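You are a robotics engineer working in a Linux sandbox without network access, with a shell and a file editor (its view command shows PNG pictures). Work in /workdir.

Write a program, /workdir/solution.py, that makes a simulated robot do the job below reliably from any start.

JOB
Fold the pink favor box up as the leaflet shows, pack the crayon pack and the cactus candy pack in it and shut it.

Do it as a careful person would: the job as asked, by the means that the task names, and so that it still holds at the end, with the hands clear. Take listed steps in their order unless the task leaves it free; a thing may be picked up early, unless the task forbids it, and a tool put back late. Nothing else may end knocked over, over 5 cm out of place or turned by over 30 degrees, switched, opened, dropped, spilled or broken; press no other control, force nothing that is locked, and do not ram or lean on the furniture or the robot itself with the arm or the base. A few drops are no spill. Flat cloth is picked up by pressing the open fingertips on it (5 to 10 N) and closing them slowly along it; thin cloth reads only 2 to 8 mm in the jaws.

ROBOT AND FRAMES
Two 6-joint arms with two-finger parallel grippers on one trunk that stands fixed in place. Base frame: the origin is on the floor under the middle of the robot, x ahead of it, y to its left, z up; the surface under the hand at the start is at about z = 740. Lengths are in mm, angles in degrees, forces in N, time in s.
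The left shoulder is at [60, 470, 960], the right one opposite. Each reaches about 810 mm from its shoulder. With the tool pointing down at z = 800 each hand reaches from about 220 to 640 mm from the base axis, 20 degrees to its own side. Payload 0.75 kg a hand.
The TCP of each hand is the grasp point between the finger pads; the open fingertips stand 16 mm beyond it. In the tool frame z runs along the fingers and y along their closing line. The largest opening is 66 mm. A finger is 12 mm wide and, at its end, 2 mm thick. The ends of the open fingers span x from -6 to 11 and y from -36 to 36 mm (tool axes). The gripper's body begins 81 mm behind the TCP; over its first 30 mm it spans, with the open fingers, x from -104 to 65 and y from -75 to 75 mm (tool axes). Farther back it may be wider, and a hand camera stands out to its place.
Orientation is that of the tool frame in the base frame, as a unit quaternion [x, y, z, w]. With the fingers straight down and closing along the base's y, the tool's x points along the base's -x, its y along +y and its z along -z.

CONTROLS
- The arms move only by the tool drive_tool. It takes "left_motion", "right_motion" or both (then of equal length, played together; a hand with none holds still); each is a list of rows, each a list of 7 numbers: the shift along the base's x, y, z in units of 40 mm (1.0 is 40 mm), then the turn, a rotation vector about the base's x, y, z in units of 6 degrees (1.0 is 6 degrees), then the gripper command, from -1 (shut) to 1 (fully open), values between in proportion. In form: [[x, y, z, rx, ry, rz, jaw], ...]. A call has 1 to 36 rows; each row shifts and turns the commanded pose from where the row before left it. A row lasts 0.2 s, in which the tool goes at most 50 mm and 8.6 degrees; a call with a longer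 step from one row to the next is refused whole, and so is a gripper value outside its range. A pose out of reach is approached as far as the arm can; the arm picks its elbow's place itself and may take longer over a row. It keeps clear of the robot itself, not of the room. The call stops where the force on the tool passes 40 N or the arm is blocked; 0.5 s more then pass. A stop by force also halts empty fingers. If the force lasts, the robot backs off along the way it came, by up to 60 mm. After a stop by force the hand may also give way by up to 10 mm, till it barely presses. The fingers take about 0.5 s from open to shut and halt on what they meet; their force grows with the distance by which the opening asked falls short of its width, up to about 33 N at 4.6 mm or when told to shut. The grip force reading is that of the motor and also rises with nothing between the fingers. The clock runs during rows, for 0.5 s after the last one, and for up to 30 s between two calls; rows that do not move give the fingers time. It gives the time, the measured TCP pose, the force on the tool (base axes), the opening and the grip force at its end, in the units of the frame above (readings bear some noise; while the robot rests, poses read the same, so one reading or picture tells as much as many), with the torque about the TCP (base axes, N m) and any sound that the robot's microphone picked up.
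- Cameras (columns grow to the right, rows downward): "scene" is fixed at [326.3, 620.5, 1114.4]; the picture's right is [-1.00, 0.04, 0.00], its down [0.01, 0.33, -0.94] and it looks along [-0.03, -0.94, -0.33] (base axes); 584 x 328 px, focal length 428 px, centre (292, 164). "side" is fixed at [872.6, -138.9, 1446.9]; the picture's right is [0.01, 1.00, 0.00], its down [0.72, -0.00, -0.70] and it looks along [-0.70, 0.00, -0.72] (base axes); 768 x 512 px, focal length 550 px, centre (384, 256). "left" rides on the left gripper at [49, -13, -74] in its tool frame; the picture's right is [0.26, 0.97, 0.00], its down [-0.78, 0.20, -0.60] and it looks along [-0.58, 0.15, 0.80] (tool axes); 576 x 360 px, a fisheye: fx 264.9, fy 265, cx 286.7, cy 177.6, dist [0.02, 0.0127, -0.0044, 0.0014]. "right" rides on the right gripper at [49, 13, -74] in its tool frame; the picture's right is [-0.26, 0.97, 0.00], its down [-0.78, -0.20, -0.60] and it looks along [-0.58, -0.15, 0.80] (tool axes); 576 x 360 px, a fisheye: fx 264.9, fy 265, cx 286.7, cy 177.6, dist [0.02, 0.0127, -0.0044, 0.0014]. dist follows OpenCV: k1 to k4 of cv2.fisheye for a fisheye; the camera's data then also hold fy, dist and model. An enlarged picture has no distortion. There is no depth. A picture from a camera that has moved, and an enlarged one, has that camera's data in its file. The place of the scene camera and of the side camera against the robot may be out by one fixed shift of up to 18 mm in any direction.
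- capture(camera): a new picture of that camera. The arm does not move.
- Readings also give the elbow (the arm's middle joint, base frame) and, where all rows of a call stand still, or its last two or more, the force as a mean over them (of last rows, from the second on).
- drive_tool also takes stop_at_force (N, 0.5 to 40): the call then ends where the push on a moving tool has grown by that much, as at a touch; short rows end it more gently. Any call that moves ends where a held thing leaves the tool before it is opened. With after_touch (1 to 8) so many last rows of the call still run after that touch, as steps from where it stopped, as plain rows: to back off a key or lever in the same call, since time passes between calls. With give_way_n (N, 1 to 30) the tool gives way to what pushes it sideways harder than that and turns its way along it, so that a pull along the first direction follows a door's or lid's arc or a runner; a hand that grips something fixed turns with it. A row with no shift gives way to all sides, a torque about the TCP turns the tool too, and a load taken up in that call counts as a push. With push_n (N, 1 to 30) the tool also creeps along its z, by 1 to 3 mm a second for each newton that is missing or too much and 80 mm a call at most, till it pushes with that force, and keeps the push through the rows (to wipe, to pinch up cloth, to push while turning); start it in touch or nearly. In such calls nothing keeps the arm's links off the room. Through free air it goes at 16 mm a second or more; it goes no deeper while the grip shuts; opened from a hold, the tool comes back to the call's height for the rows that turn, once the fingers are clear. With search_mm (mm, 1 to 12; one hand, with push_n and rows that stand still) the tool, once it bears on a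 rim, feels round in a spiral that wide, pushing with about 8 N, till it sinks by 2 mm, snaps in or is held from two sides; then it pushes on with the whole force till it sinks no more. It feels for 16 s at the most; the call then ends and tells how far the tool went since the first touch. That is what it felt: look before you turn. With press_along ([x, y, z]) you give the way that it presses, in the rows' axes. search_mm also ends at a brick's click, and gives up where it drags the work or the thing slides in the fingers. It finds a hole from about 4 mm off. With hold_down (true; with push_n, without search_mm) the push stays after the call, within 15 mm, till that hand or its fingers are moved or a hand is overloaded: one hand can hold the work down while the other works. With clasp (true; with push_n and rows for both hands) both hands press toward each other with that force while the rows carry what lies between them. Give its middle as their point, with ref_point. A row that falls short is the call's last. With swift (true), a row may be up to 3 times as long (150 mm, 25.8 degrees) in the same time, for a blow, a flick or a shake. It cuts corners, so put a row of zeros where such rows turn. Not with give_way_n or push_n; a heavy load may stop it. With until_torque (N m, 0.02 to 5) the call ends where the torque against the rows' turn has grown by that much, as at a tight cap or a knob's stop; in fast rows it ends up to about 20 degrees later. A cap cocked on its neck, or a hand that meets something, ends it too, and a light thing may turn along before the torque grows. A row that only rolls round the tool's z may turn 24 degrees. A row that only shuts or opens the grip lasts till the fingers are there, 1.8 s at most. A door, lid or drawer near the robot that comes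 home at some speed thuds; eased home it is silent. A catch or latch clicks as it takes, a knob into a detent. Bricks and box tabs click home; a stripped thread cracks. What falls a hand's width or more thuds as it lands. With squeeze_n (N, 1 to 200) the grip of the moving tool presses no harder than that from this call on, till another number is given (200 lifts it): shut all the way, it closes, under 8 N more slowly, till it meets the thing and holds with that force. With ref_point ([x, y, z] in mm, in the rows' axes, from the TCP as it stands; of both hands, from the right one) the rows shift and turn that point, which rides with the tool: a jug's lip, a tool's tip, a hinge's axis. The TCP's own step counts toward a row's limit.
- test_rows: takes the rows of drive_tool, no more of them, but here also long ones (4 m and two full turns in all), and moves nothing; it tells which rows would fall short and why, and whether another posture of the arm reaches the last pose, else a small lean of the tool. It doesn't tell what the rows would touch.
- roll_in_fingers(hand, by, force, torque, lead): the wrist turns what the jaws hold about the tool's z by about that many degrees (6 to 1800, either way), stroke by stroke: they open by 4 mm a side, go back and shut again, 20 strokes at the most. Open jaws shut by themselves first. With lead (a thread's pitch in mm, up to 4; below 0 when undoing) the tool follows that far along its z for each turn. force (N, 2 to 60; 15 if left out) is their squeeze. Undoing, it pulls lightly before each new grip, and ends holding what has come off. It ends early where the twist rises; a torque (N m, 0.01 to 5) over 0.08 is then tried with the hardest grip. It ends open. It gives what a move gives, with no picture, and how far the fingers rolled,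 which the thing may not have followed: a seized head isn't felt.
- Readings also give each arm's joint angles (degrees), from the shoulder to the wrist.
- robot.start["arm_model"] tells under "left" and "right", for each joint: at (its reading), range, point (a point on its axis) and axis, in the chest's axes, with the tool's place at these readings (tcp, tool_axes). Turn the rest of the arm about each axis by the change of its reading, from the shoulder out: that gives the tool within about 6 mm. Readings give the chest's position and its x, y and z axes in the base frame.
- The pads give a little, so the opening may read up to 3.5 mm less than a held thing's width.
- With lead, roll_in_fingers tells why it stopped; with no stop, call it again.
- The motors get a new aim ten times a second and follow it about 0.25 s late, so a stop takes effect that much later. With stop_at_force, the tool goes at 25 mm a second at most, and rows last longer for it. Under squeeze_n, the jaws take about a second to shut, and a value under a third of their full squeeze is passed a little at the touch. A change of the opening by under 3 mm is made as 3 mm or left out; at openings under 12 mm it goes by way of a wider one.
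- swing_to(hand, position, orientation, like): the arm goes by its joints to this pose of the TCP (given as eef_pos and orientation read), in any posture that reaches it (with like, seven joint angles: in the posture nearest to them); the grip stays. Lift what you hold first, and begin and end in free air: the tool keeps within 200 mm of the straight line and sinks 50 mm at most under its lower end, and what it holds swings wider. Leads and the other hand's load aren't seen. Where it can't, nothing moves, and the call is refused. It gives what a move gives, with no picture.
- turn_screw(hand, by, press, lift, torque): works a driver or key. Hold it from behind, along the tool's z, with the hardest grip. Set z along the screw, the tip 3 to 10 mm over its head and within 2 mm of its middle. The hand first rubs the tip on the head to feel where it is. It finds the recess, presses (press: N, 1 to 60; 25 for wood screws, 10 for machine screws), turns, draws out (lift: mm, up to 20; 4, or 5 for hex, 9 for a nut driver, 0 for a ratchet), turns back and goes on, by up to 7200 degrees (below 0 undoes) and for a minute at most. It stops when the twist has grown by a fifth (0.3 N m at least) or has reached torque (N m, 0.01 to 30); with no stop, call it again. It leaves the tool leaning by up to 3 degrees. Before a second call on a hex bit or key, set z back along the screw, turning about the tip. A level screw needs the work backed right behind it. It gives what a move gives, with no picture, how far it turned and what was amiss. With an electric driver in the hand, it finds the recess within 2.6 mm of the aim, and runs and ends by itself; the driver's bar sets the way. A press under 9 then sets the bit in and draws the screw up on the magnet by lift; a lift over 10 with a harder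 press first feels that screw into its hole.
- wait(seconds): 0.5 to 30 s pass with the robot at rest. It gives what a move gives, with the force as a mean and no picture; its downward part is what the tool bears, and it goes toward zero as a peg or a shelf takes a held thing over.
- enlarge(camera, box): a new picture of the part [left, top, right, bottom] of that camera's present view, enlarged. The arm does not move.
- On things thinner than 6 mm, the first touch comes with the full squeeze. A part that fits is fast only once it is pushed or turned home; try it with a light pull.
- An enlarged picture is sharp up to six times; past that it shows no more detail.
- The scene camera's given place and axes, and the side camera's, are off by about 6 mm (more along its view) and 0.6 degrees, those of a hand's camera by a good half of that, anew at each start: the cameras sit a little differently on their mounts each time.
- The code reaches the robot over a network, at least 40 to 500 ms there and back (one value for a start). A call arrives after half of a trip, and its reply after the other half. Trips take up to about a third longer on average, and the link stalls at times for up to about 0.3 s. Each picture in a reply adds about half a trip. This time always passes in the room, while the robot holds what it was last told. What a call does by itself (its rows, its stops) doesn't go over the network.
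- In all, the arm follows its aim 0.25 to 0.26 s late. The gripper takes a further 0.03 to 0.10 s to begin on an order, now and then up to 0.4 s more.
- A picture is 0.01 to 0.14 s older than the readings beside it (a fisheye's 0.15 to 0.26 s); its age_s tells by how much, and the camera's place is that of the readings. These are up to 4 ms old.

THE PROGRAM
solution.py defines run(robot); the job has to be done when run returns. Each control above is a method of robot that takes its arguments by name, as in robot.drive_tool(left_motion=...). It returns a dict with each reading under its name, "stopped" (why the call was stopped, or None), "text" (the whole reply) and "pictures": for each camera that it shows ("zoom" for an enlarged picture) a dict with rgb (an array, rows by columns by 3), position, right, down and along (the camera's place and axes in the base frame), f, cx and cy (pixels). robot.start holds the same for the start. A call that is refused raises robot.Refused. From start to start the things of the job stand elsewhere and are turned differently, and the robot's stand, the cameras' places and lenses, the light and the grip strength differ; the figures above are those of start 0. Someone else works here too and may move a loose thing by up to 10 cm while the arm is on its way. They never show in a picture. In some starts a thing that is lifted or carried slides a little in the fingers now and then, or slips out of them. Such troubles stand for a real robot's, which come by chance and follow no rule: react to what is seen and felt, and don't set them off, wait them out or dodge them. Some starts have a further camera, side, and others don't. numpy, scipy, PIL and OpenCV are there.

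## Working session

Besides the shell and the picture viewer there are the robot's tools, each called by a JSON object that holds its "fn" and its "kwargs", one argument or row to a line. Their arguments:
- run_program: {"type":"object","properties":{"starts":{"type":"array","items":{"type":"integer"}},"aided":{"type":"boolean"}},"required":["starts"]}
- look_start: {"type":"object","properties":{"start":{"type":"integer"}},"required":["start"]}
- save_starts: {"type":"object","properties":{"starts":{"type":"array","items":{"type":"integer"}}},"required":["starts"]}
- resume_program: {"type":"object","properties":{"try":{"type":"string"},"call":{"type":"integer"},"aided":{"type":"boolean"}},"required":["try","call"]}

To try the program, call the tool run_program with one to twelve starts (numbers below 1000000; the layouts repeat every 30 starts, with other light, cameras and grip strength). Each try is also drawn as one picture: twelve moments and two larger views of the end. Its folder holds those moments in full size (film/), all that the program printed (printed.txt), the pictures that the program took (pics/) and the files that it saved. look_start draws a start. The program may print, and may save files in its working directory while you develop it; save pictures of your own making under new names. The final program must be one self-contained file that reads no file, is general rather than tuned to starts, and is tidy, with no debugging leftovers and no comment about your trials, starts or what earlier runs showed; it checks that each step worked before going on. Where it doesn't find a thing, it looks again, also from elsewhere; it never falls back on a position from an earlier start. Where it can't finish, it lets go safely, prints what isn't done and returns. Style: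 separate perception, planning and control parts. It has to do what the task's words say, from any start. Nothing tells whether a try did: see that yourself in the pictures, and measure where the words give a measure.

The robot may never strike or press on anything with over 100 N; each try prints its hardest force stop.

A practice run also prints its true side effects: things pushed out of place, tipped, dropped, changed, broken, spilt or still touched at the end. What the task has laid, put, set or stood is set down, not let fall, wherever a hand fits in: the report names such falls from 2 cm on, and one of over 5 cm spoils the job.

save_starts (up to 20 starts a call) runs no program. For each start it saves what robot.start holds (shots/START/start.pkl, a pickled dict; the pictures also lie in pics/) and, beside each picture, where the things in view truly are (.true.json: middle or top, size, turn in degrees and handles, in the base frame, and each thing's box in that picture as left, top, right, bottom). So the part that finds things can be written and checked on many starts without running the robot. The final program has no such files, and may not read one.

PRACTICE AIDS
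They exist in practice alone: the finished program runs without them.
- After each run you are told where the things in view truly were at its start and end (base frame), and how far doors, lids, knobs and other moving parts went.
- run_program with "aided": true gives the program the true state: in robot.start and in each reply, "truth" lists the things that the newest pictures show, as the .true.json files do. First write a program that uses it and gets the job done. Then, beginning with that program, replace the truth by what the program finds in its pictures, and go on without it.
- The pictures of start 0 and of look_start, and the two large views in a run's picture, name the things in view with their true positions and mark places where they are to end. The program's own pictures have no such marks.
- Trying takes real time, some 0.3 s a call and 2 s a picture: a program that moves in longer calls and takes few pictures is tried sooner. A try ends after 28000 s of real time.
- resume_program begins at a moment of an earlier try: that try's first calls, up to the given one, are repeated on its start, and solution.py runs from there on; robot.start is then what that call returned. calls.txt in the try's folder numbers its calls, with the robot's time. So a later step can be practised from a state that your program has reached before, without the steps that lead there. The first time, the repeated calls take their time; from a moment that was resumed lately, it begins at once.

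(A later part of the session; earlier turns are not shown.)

```bash
cd /workdir; ls; wc -l src/*
```

```text
exp
pics
runs
shots
solution.py
src
start0
tmp
tools
  196 src/a_geometry.py
  402 src/b_perception.py
  248 src/c_control.py
  554 src/d_planning.py
 1400 total
```

```bash
cd /workdir; cat src/d_planning.py
```

```text
# =============================================================================
# Planning
# =============================================================================

BACKWARD, OUTWARD, INWARD = (1, 0, 0), (0, 1, 0), (0, -1, 0)


class Hand:
    """Makes one hand's waypoints. Places are (toward the lid, outward, up) in the box's frame."""

    def __init__(self, arm, tracker):
        self.arm, self.tracker = arm, tracker
        self.name, self.side = arm.hand, SIDE[arm.hand]

    def vector(self, shift):
        return rot_z(self.tracker.place()[2]) @ (np.array(shift) * (1, self.side, 1))

    def point(self, place):
        return np.r_[self.tracker.place()[:2], TABLE] + self.vector(place)

    def to(self, *pose, **more):
        return Key(self.name, *pose, **more)

    def at(self, place, lean=None, opening=None, speed=150, **more):
        axes = lean and rot_z(self.tracker.place()[2]) @ attitude(self.name, *lean)
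        return self.to(self.point(place), axes, opening, speed, **more)

    def by(self, shift, speed=150, **more):
        return self.to(self.arm.aim()[0] + self.vector(shift), speed=speed, **more)

    def aside(self, lean=(20, 0, 90)):
        return self.at((-10, 190, 115), lean, OPEN, swing=True)

    def jaws(self, opening):
        return self.to(opening=opening)

    def push(self, force, **more):
        return self.to(force=-force * UP, **more)

    def pause(self, seconds):
        return self.to(rows=seconds / 0.2)

    def lift_off(self, height):
        """Ease off a push, rise straight up and open."""
        position = self.arm.pose()[0]
        return [self.to(position, force=0), self.to(position + 20 * UP, rows=1.5), self.to(position + height * UP, opening=OPEN)]

    def finger(self, place, lean, opening, other, speed=50, **more):
        """One fingertip at a place, with the second one toward `other`."""
        key = self.at(place, lean, opening, speed, **more)
        key.position += key.axes[:, 1] * np.sign(key.axes[:, 1] @ self.vector(other)) * opening / 2
        return key

    def astride(self, angle, radius, out, back, up=0.52, speed=50, opening=OPEN, hinge=FLOOR_U, roll=None):
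        """Jaws round the side edge of a panel that stands at `angle`, with the lower finger behind it."""
        roll = roll or min(angle, 105)
        body = self.vector((back, np.sqrt(1 - back ** 2 - up ** 2), up))
        normal = self.vector((-sin(roll), 0, cos(roll)))
        jaws = unit(normal - body * (normal @ body))
        place = self.point((hinge + radius * cos(angle), out, HALF_CARD + radius * sin(angle)))
        axes = np.c_[self.side * np.cross(jaws, body), -self.side * jaws, -body]
        return self.to(place + jaws * opening / 2 - HALF_CARD * normal, axes, opening, speed)

    def about(self, pivot, axis, angle, **more):
        """The present pose turned about an axis through a place."""
        turn, pivot = rotation(self.side * angle * self.vector(axis)), self.point(pivot)
        position, axes = self.arm.aim()
        return self.to(pivot + turn @ (position - pivot), turn @ axes, **more)


class Job:
    """The steps of the job. Each one checks its result, raises Setback if it is amiss, and can be done again."""

    PARKING = np.array([500.0, 385.0])
    WORKPLACE = np.array([372.0, 0.0, 0.0])
    HOLDING = (20, 0, -90)

    def __init__(self, robot):
        self.tracker = Tracker()
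        self.driver = Driver(robot, self.tracker)
        self.hands = {name: Hand(arm, self.tracker) for name, arm in self.driver.arms.items()}
        self.left, self.right = self.both = self.hands["left"], self.hands["right"]
        self.stand = np.zeros((0, 2))
        self.packs = {}

    def steps(self):
        left, right = self.both
        return [("find the blank and the packs", self.survey),
                ("make room round the blank", self.make_room),
                ("lay the blank straight", self.straighten),
                ("lift the lid's edge", self.pry_wing),
                ("crease the front and the back wall", self.crease_walls),
                ("slide the blank away from the robot", self.slide, self.WORKPLACE),
                ("fold the front wall up", self.fold_front),
                ("fold the left ears in", self.fold_ears, left, right),
                ("fold the right ears in", self.fold_ears, right, left),
                ("lock the left wall", self.close_left_side),
                ("lock the right wall", self.close_right_side),
                ("pack the crayons", self.pack, "crayon pack"),
                ("pack the candy", self.pack, "candy pack"),
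                ("fold the lid's right wing in", self.fold_right_wing),
                ("shut the lid", self.shut_lid)]

    # ---- shared moves

    def move(self, *keys, **options):
        self.driver.move(*keys, **options)

    def fold(self, name):
        return self.tracker.fold(name)

    def look(self, folds=None, slide=4.0):
        """Bring what is known up to date; `folds` are the angles that should have changed."""
        self.tracker.expect(folds or {})
        pictures = [self.driver.picture(hand) for hand in SIDE]
        pictures.append(self.driver.scene_picture(self.left.point((40, 0, 50)), 300))
        self.tracker.update(pictures, slide)
        return pictures

    def approach(self, plan, folds=None):
        """Go through the planned keys, look from there, and follow the box if it isn't where it was."""
        self.move(*plan(), free=True)
        for _ in range(3):
            self.look(folds)
            keys, folds = {key.hand: key for key in plan()}.values(), None
            off = max(np.linalg.norm(key.position - self.hands[key.hand].arm.aim()[0]) for key in keys)
            if off > 30:
                raise Setback("the box has been moved")
            self.move(*keys, exact=True)
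            if off < 8:
                return

    def room(self, keys):
        return min(room(key.hand, key.position, key.axes, self.stand) for key in keys)

    def easiest(self, options):
        """The first list of keys that leaves the arm room, or else the one with the most room."""
        return max(options, key=lambda keys: min(self.room(keys), 0))

    def back_off(self):
        """Let go, draw the fingers out along their length and go aside."""
        keys = []
        for hand in self.both:
            position, axes = hand.arm.aim()
            back = position - 70 * axes[:, 2]
            keys += [hand.push(0), hand.jaws(min(hand.arm.width + 14, OPEN)), hand.pause(0.4), hand.to(back, speed=70),
                     hand.to(np.r_[back[:2], max(back[2], TABLE + 115)]), hand.at((-10, 190, 115)), hand.aside()]
        self.move(*keys, free=True, squeeze_n=200)

    # ---- finding things

    def survey(self):
        pictures = [self.driver.picture(hand) for hand in SIDE]
        unsighted = {p.camera for p in pictures if not self.tracker.sight_fingers(p)}
        self.tracker.find_blank(pictures + [self.driver.scene])
        self.tracker.update(pictures + [self.driver.scene], 1)
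        x, y, _ = self.tracker.place()
        for out, height, lean in ((170, 240, (0, 0, 0)), (115, 110, (15, 0, -90)), (170, 90, (50, 0, 0)),
                                  (130, 90, (30, 0, 90)), (140, 120, (0, 0, 180, -8))):
            self.move(*[hand.to((np.clip(x, 330, 360), y / 2 + hand.side * out, TABLE + height),
                                attitude(hand.name, *lean), OPEN, swing=True) for hand in self.both], free=True)
            views = self.look(slide=0.3)
            unsighted = {p.camera for p in views if p.camera in unsighted and not self.tracker.sight_fingers(p)}
            pictures += views
        self.stand = np.vstack([find_stand(self.tracker, picture) for picture in pictures[:4]])
        for name in PACKS:
            self.spot(name, pictures, 30)

    def spot(self, name, pictures, tolerance):
        """Note where a pack is, if one of the pictures shows it whole."""
        seen = [pack for pack in (find_pack(self.tracker, p, name) for p in pictures) if pack and pack[2] < tolerance]
        if seen:
            self.packs[name] = min(seen, key=lambda pack: pack[2])[:2]
        return bool(seen)

    def search(self, name):
        """Look for a pack from several places above its side of the table."""
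        hand = self.hands[PACKS[name][0]]
        for x, out in ((340, 300), (430, 380), (280, 400), (400, 170)):
            self.move(hand.to((x, hand.side * out, TABLE + 240), attitude(hand.name), OPEN, swing=True), free=True)
            if self.spot(name, [self.driver.picture(hand.name)], 25):
                return
        raise Setback(f"the {name} is not to be seen")

    # ---- packs

    def pick(self, name, goal, goal_headings, pitches):
        """Grip a pack so that it can be set down at `goal`, and return the key for that."""
        hand = self.hands[PACKS[name][0]]

        def wrist_travel(keys):
            return np.abs(np.diff([hand.arm.joints[5]] + [arm_joints(k.hand, k.position, k.axes)[5] for k in keys])).sum()

        def plan(middle, heading):
            options = []
            for pitch in pitches:
                lean = attitude(hand.name, 0, 0, 180, pitch)
                options += sorted(([hand.to(np.r_[middle, TABLE + 7], rot_z(heading + flip) @ lean, speed=80),
                                    hand.to(np.r_[goal, TABLE + 7], rot_z(turned) @ lean)]
                                   for flip in (0, 180) for turned in goal_headings), key=wrist_travel)
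            return self.easiest(options)

        near = False
        for _ in range(10):
            if name not in self.packs:
                self.search(name)
            expected = self.packs.pop(name)
            grip = plan(*expected)[0]
            above = grip.position + grip.axes @ ((4, 0, -30) if near else (20, 0, -100))
            self.move(hand.to(above, grip.axes, OPEN, swing=True), free=True, exact=near)
            seen = self.spot(name, [self.driver.picture(hand.name)], 16)
            off = np.linalg.norm(self.packs[name][0] - expected[0]) if seen else np.inf
            if near and off < 6:
                grip, goal = plan(*self.packs[name])
                self.move(grip, hand.jaws(0), hand.pause(0.8), squeeze_n=8)
                self.check_grip(name)
                return goal
            if near and not seen:
                self.packs[name] = expected
            near = off < 30
        raise Setback(f"the {name} could not be made out")

    def check_grip(self, name):
        hand, _, width, _ = PACKS[name]
        if not -6 < self.hands[hand].arm.width - width < 3:
            raise Setback(f"the {name} is not in the fingers")

    def make_room(self):
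        for name, (side, length, width, _) in PACKS.items():
            hand = self.hands[side]
            if name not in self.packs:
                self.search(name)
            middle, heading = self.packs[name]
            if hand.side * middle[1] - (length * abs(sin(heading)) + width * abs(cos(heading))) / 2 > 325:
                continue
            place = self.PARKING * (1, hand.side)
            goal = self.pick(name, place, (30 * hand.side, 210 * hand.side), (0, 15, -15, 30, -30))
            self.move(hand.by((0, 0, 15), 60), hand.to(goal.position + 15 * UP, goal.axes, swing=True), free=True)
            self.check_grip(name)
            self.move(hand.to(goal.position - UP, speed=40), hand.pause(0.2), hand.jaws(OPEN), hand.pause(0.2),
                      hand.to(goal.position + 70 * UP), hand.aside(), squeeze_n=200)
            self.packs[name] = place, 30 * hand.side

    # ---- the flat blank

    def straighten(self):
        foot = np.sort(np.r_[self.stand[np.abs(self.stand[:, 1]) < 90, 0], [700] * 11])[10]
        self.slide(np.array([np.clip(foot - 276, 285, 316), 5, 0]))

    def slide(self, goal):
        """Press on both side walls and draw the blank to a place (x, y, yaw)."""
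        def way(hand):
            start, options = self.tracker.place(), []
            rows = max(np.abs((goal - start) / (60, 60, 30)).max(), 0.5)
            for u, out, back in np.ndindex(2, 4, 3):
                options.append([hand.to((x, y, TABLE) + rot_z(yaw) @ (30 * u, 115 * hand.side, 0),
                                        attitude(hand.name, 6 + 8 * out, 10 * back, -hand.side * yaw), rows=rows)
                                for x, y, yaw in np.linspace(start, goal, 7)])
            return self.easiest(options)

        def above(height, opening, **more):
            return [hand.to(key.position + height * UP, key.axes, opening, **more)
                    for hand in self.both for key in way(hand)[:1]]

        for attempt in range(6):
            if np.abs((goal - self.tracker.place()) / (7, 15, 4)).max() < 1 + attempt / 10:
                return
            if attempt == 0:
                self.approach(lambda: above(60, OPEN, swing=True))
            self.move(*above(20, 0), *above(12, 0), free=True)
            self.driver.press(SIDE, 12)
            keys = way(self.left) + way(self.right)
            for key in keys:
                key.position[2] = self.hands[key.hand].arm.aim()[0][2]
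            strain = np.array([hand.arm.miss() for hand in self.both])
            self.move(*keys)
            lags = np.clip(strain - [hand.arm.miss() for hand in self.both], -12, 12)
            self.move(*[hand.to(hand.arm.aim()[0] + (lag[0], lags[:, 1].mean(), 0), speed=50)
                        for hand, lag in zip(self.both, lags)])
            self.move(*[key for hand in self.both for key in hand.lift_off(58)], free=True)
            self.tracker.expect_place(*goal)
            self.look()
        raise Setback("the blank does not follow the fingers")

    def pry_wing(self):
        """Draw the right wing's edge against a fingertip that stands on the table, and raise it with that finger."""
        left, right = self.both
        u, edge, span = 178, 122.6, 46
        if self.fold("right wing") > 7:
            return
        self.approach(lambda: [right.finger((u, edge + 6, 45), (10,), OPEN, INWARD, 150, swing=True),
                               left.at((u, 60, 45), (35, 0, 90), OPEN, swing=True)])
        self.move(right.finger((u, edge + 6, 10), (10,), OPEN, INWARD, 120), left.at((u, 60, 12)), exact=True)
        self.driver.press(["right"], 10, 0)
        self.driver.press(["left"], 14)
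        sunk = right.arm.miss()[2]
        self.move(left.by((0, -18, 0), 30), right.pause(0.6), right.by((0, -6, sunk), rows=1, force=0))
        self.move(*[right.by((0, -6 - span * (1 - cos(a)), sunk + 1.3 * span * sin(a)), 25) for a in range(0, 46, 5)])
        self.move(right.by((0, 35, 5), 60), right.by((-10, 55, 40)),
                  left.pause(0.2), left.push(0), left.by((0, 0, 50)), free=True)
        self.look({"right wing": 14})
        if self.fold("right wing") < 7:
            raise Setback("the wing lies flat")

    def crease_walls(self):
        """Lift the lid twice: with the front wall held down, then with the floor held down."""
        left, right = self.both
        holding = (0, 0, 180, 15)
        self.move(left.at((-40, 20, 70), (10, 0, 135), OPEN, swing=True),
                  right.finger((172, 160, 60), (56,), OPEN, INWARD, 150, swing=True), free=True)
        self.approach(lambda: [left.at((-69, -30, 40), holding), right.finger((172, 140, 25), (56,), OPEN, INWARD, 100)])
        self.move(left.at((-69, -30, 12)), right.finger((172, 132, 5), (56,), OPEN, INWARD, 60), exact=True)
        self.driver.press(["left"], 19)
        self.move(*[right.finger(place, (56,), OPEN, INWARD, 40) for place in ((172, 90, 5), (170, 62, 10))])
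        self.move(*[right.astride(angle, 222, 60, back, speed=90, hinge=-FLOOR_U)
                    for angle, back in ((10, 0.1), (25, 0.2), (40, 0.3), (55, 0.35))], right.pause(1))
        self.move(*[right.astride(angle, 222, 60, back, speed=110, hinge=-FLOOR_U)
                    for angle, back in ((40, 0.3), (25, 0.2), (10, 0.15))])
        u = max(-32, 272 - self.tracker.place()[0])
        self.move(left.push(0), left.by((0, 0, 45)), left.at((u, 10, 55), (20, 0, 110), 40),
                  left.at((u, 10, 15), (25, 0, 90)), free=True)
        self.driver.press(["left"], 20)
        self.move(*[right.astride(*pose, speed=70) for pose in
                    ((45, 95, 58, 0.35), (70, 75, 55, 0.4), (85, 55, 50, 0.4), (80 - 0.7 * u, 47, 50, 0.4))], right.pause(1))
        self.move(right.astride(70, 55, 62, 0.35, 0.4, 80), right.astride(38, 65, 64, 0.35, 0.42, 80))
        self.move(left.push(0), left.by((0, 0, 50)), left.at((-20, 130, 70), opening=OPEN),
                  right.astride(38, 70, 160, 0.35, 0.42, 100), right.at((0, 170, 80), (25, 0, 40)), free=True)
        self.look({"front": 16, "back": 38, "lid": 0}, slide=10)
        if self.fold("front") < 10 or self.fold("back") < 26:
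            raise Setback("the walls are not creased")

    # ---- walls and ears

    def fold_front(self):
        """Hook the front wall far over the floor and keep it there, so that it springs back to upright."""
        left, right = self.both
        lean = (0, -10, -90)

        def edge(angle):
            return left.finger(outer_face("front", 54.2, -26, {"front": angle}) + (14, 0, -12), lean, OPEN, BACKWARD, 30)

        def face(angle, opening, speed=50):
            return left.finger(outer_face("front", 44, -26, {"front": angle}),
                               (min(25, 0.6 * (angle - 50)), -10, -90), opening, BACKWARD, speed)

        self.move(left.finger((-100, 60, 70), lean, OPEN, BACKWARD, 150, swing=True),
                  right.at((20, 80, 70), (37, 0, 90), OPEN, swing=True), free=True)
        self.approach(lambda: [left.finger((-117, 26, 40), lean, OPEN, BACKWARD, 150), right.at((28, 60, 40))])
        self.move(left.finger((-115, 26, 6), lean, OPEN, BACKWARD, 100), right.at((28, 44, 12), opening=36), exact=True)
        self.driver.press(["right"], 20)
        self.move(*map(edge, (19, 25, 30, 40, 50)))
        self.move(*[face(*step) for step in ((73, 60), (88, 50), (105, 40), (125, 35), (145, 30), (170, 30))], left.pause(5))
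        self.move(*[face(angle, 45, speed) for angle, speed in ((150, 70), (120, 70), (95, 40), (70, 30))],
                  left.finger((-75, 56, 80), (25, -10, -90), 45, BACKWARD, 100))
        self.move(left.at((-60, 128, 95), opening=OPEN),
                  right.push(0), right.at((25, 75, 70)), right.at((-10, 150, 90), (25, 0, 90), OPEN), free=True)
        self.look({"front": 84, "left front ear": -6, "right front ear": -6})
        if self.fold("front") < 70:
            raise Setback("the front wall does not stand")

    def fold_ears(self, hand, helper):
        """Sweep and pinch the front ear, then scoop the back ear over.

        The helper holds the floor down, with a finger that keeps the front wall from tipping inward.
        """
        front_ear, back_ear = f"{hand.name} front ear", f"{hand.name} back ear"

        def front(along, out, inside, opening, speed, **more):
            place = outer_face("front", along, -out, {"front": self.fold("front")}, -HALF_CARD - inside)
            return hand.at(place, (8, 0, -90, -12), opening, speed, **more)

        def back(angle, along=36, gap=0, speed=50, **more):
            place = outer_face("left back ear", along, -28, {"back": self.fold("back"), "left back ear": angle}, gap)
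            return hand.finger(place, (50, 0, 0, -20), OPEN, INWARD, speed, **more)

        self.move(hand.aside((8, 0, -90, -12)), helper.aside(self.HOLDING), free=True)
        self.approach(lambda: [front(80, 128, -20, OPEN, 150), helper.at((-10, 42, 90), self.HOLDING, OPEN)])
        self.move(helper.at((-15, 30, 65), opening=26), helper.at((-22, 12, 10)), hand.jaws(0), free=True)
        self.driver.press([helper.name], 20)
        if self.fold(front_ear) < 70:
            self.move(front(16, 122, -22, 0, 80), front(16, 118, 12, 56, 50), front(20, 85, 10, 52, 60), front(22, 54, 6, 42, 60))
            self.move(front(22, 54, 8, 6, 50), hand.pause(0.2))
            self.move(front(22, 56, 22, 40, 50), front(35, 106, 22, 45, 70), front(90, 125, 20, 45, 150))
            self.tracker.expect({front_ear: 91})
        if self.fold(back_ear) < 70:
            self.approach(lambda: [back(0, 75, -55, 150, swing=True), back(0, 66, 7, 80)])
            self.move(back(0, 38, 7), *[back(angle) for angle in (30, 60, 90, 120, 150, 175)], back(175, gap=-5))
            self.move(*[back(angle, speed=80) for angle in (150, 120, 80)], back(70, 80, speed=120))
            self.tracker.expect({back_ear: 91})
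        if hand is self.left:
            self.move(helper.push(0), helper.at((-10, 42, 90)), helper.at((-10, 150, 100), opening=OPEN), hand.aside(), free=True)
        self.look()
        if min(self.fold(front_ear), self.fold(back_ear)) < 70:
            raise Setback("an ear stands out")

    # ---- side walls

    def close_left_side(self):
        """Hold the back wall upright, lift the box by it to get under the left side, and roll that in."""
        left, right = self.both
        self.approach(lambda: [right.astride(60, 90, 170, 0.4, 0.5, 150), right.astride(24, 68, 160, 0.4, 0.45, 120)])
        self.move(right.astride(24, 68, 70, 0.4, 0.45, 80), right.astride(60, 52, 70, 0.45, 0.42),
                  right.astride(98, 36, 70, 0.45, 0.42))
        grip = right.astride(92, 36, 58, 0, 0.42, opening=6, roll=90)
        self.move(right.astride(98, 36, 66, 0.3, 0.42, opening=40), right.astride(98, 36, 58, 0, 0.42, opening=30),
                  grip, right.jaws(0), right.pause(0.4))
        self.move(left.push(0), left.at((-25, 40, 90)), left.at((-25, 170, 100)), left.aside(), free=True)
        self.look({"back": 88, "right back ear": 170})
        self.raise_side(left, 28, [right.by((0, 0, 22), 40)], [right.by((0, 0, 0), 40), right.push(15)])
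        self.roll_side(left)
        self.seat_side(left)
        self.move(right.push(0), right.jaws(40), right.pause(0.2), right.by((0, 20, 25), 60), right.by((0, 90, 45), 80),
                  right.at((10, 190, 115)), right.aside(), free=True)
        self.look({"right back ear": 100, "left outer": 90, "left top": 90, "left inner": 90})

    def close_right_side(self):
        """Hold the locked left wall, tip the box by it to get under the right side, and roll that in."""
        left, right = self.both

        def wall(lean, opening=0, up=0):
            return left.at((-10, 88 + 42 * sin(lean) - 3 * cos(lean), 42 * cos(lean) + 3 * sin(lean) + up),
                           (lean, 0, 180, -10), opening, 50)

        self.approach(lambda: [left.at((-10, 85, 85), (0, 0, 180, -10), OPEN, swing=True)])
        self.move(wall(0, 40), left.jaws(0), left.pause(0.4))
        self.raise_side(right, -5, [wall(9, up=3)], [wall(-1), left.push(15)])
        self.roll_side(right)
        self.move(left.push(0), left.jaws(40), left.by((0, 0, 50)), left.aside(), free=True)
        self.seat_side(right)
        self.move(right.aside(), free=True)
        self.look({"right outer": 90, "right top": 90, "right inner": 90})

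    def raise_side(self, hand, u, lift, lower):
        def under(angle, radius=95, speed=60, **more):
            place = (u * max(0, 1 - angle / 60), FLOOR_V + radius * cos(angle), max(5, HALF_CARD + radius * sin(angle)))
            return hand.finger(place, (50,), OPEN, INWARD, speed, **more)

        self.approach(lambda: [under(15, 145, 150, swing=True)])
        self.move(under(0, 135, 80), exact=True)
        self.move(*lift)
        self.move(under(0, 92, 50))
        self.move(*lower)
        self.move(*[under(angle) for angle in (15, 30, 50, 70, 85, 98)])
        self.move(under(80, speed=90), under(55, speed=90), under(45, 150, 120))

    def roll_side(self, hand):
        """Roll a side wall over its ears, pinch it flat and draw it down, so that its tabs enter the floor."""
        def finger(out, up, lean, opening=OPEN, speed=40, **more):
            return hand.finger((0, out, up), (lean, 0, 180, -10), opening, OUTWARD, speed, **more)

        def behind(outer, top, lean, along, gap=0, speed=40, **more):
            place = outer_face("left inner", along, 0, {"left outer": outer, "left top": top}, gap)
            return finger(*place[1:], lean, OPEN, speed, **more)

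        self.approach(lambda: [behind(42, 2, 8, 45, 40, 150, swing=True), behind(42, 2, 8, 40, 20, 80)],
                      {f"{hand.name} outer": 44})
        self.move(behind(60, 5, 14, 30, 12), behind(80, 8, 17, 15, 4), behind(90, 35, 17, 14),
                  behind(90, 70, 12, 15, speed=30), finger(65, 50, 3, speed=30))
        self.move(finger(62, 36, -2, 33), finger(62, 9, -3, 33))
        self.move(finger(85, 10, -3, 0), hand.pause(0.4))
        self.move(hand.pause(0.4), finger(85, 4, -3, 0), hand.push(14, rows=3), squeeze_n=6)
        self.move(hand.push(0), finger(65, 8, -3, 40), finger(65, 75, -3, 40, 100), squeeze_n=200)

    def seat_side(self, hand):
        self.move(hand.at((-10, 82, 75), (0, 0, 90, -8), 0), hand.at((-10, 82, 66)), exact=True)
        self.driver.press([hand.name], 22, 58)
        self.move(hand.push(0), hand.at((-10, 82, 85)))

    # ---- packing

    def pack(self, name):
        hand, width = self.hands[PACKS[name][0]], PACKS[name][2]
        lean = (0, 0, 180, -12)
        self.pick(name, hand.point((3, 29, 0))[:2], self.tracker.place()[2:], (-12,))
        self.move(hand.by((0, 0, 15), 60), hand.at((0, 190, 22), lean, swing=True), free=True)
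        self.check_grip(name)
        self.look()
        self.move(hand.at((3, 150, 78), lean), hand.at((3, 29, 78), lean), exact=True)
        self.check_grip(name)
        self.move(hand.at((3, 29, 9), speed=80))
        self.move(hand.jaws(width + 8), hand.pause(0.4), hand.at((3, 29, 90)), hand.at((-5, 170, 110)), hand.aside(),
                  free=True, squeeze_n=200)
        self.look()

    # ---- the lid

    def pinch_wing(self, hand, lean, sweep, height):
        """Sweep a wing round the upright lid's edge and pinch it against the lid."""
        def finger(u, out, up, opening, speed=60, **more):
            return hand.finger((u, out, up), lean, opening, BACKWARD, speed, **more)

        self.move(finger(82, 150, sweep, 1, 120, swing=True), finger(80, 112, sweep, 1, 100), free=True)
        self.move(finger(40, 110, sweep, 25), finger(14, 98, sweep, 50), finger(10, 80, sweep, 56),
                  finger(22, 60, sweep, 46), finger(34, 50, height, 32))
        self.move(finger(54, 50, height, 0), hand.pause(0.4))
        if hand.arm.width < 3.8:
            raise Setback("the wing was not caught")

    def fold_right_wing(self):
        left, right = self.both
        self.approach(lambda: [left.at((56, 170, 120), (70, 0, -90), OPEN, swing=True),
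                               right.at((40, 185, 125), (70, 0, 90), OPEN, swing=True)])
        self.move(left.at((56, 150, 116), opening=50), left.at((56.5, 48, 116), speed=90), left.jaws(0), left.pause(0.4),
                  right.at((80, 170, 120), opening=0))
        self.pinch_wing(right, (70, 0, 90), 116, 116)

    def shut_lid(self):
        left, right = self.both
        hinge = (FLOOR_U, 0, HALF_CARD + 55.1)

        def lid(angle, opening=0, out=0, **more):
            point, axes = panel_frames({"back": 90, "lid": angle})["lid"]
            along, across = (left.vector(axis) for axis in axes.T[:2])
            z, x = -across * cos(20) - along * sin(20), along * cos(20) - across * sin(20)
            return left.to(left.point(point + axes @ (71.5, 50, 2.5)) - out * z, np.c_[x, np.cross(z, x), z], opening, 70, **more)

        def tuck(u, up, pitch=-15, speed=60, **more):
            return right.finger((u, -15, up), (12, 0, -90, pitch), OPEN, BACKWARD, speed, **more)

        self.move(left.jaws(40), left.at((56.5, 150, 116)))
        self.pinch_wing(left, (70, 0, -90), 122, 128)
        self.move(right.at((44, 52, 116), None, 50, 60), right.at((40, 100, 128), None, OPEN, 80), right.at((40, 150, 145)),
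                  free=True)
        self.look({"right wing": 100, "left wing": 170})
        self.move(*map(lid, (12, 24, 36, 48)), right.at((0, 160, 190)))
        self.look({"lid": 48})
        self.move(tuck(-48, 185, -5, 150, swing=True), tuck(-53, 158, -10), free=True)
        self.move(tuck(-62, 125), tuck(-60, 95), tuck(-50, 75), tuck(-20, 80))
        self.move(tuck(-30, 70, rows=3), tuck(-40, 60, rows=3), lid(58, rows=3), lid(68, rows=3))
        self.look({"lid": 68, "tuck": 108})
        self.move(tuck(-66, 72), tuck(-70, 110), right.at((-30, 0, 125)), right.at((-30, 0, 115), (0, 0, -90), 0),
                  right.at((-30, 0, 86), speed=60))
        self.move(left.jaws(16), left.pause(0.2), lid(68, 16, 80))
        self.move(right.at((-30, 0, 60), speed=40), right.push(15), right.pause(1))
        self.move(right.push(0), right.at((-30, 25, 120)), right.at((-30, 150, 130)), right.aside(), left.aside(), free=True)
        self.look({"lid": 90, "tuck": 90, "left wing": 100})


def run(robot):
    job = Job(robot)
    steps = job.steps()
    setbacks = 0
    while steps and setbacks < 5:
        _, step, *arguments = steps[0]
        try:
            if setbacks:
                job.back_off()
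                job.look(slide=20)
            step(*arguments)
            steps, setbacks = steps[1:], 0
        except Setback:
            setbacks += 1
```

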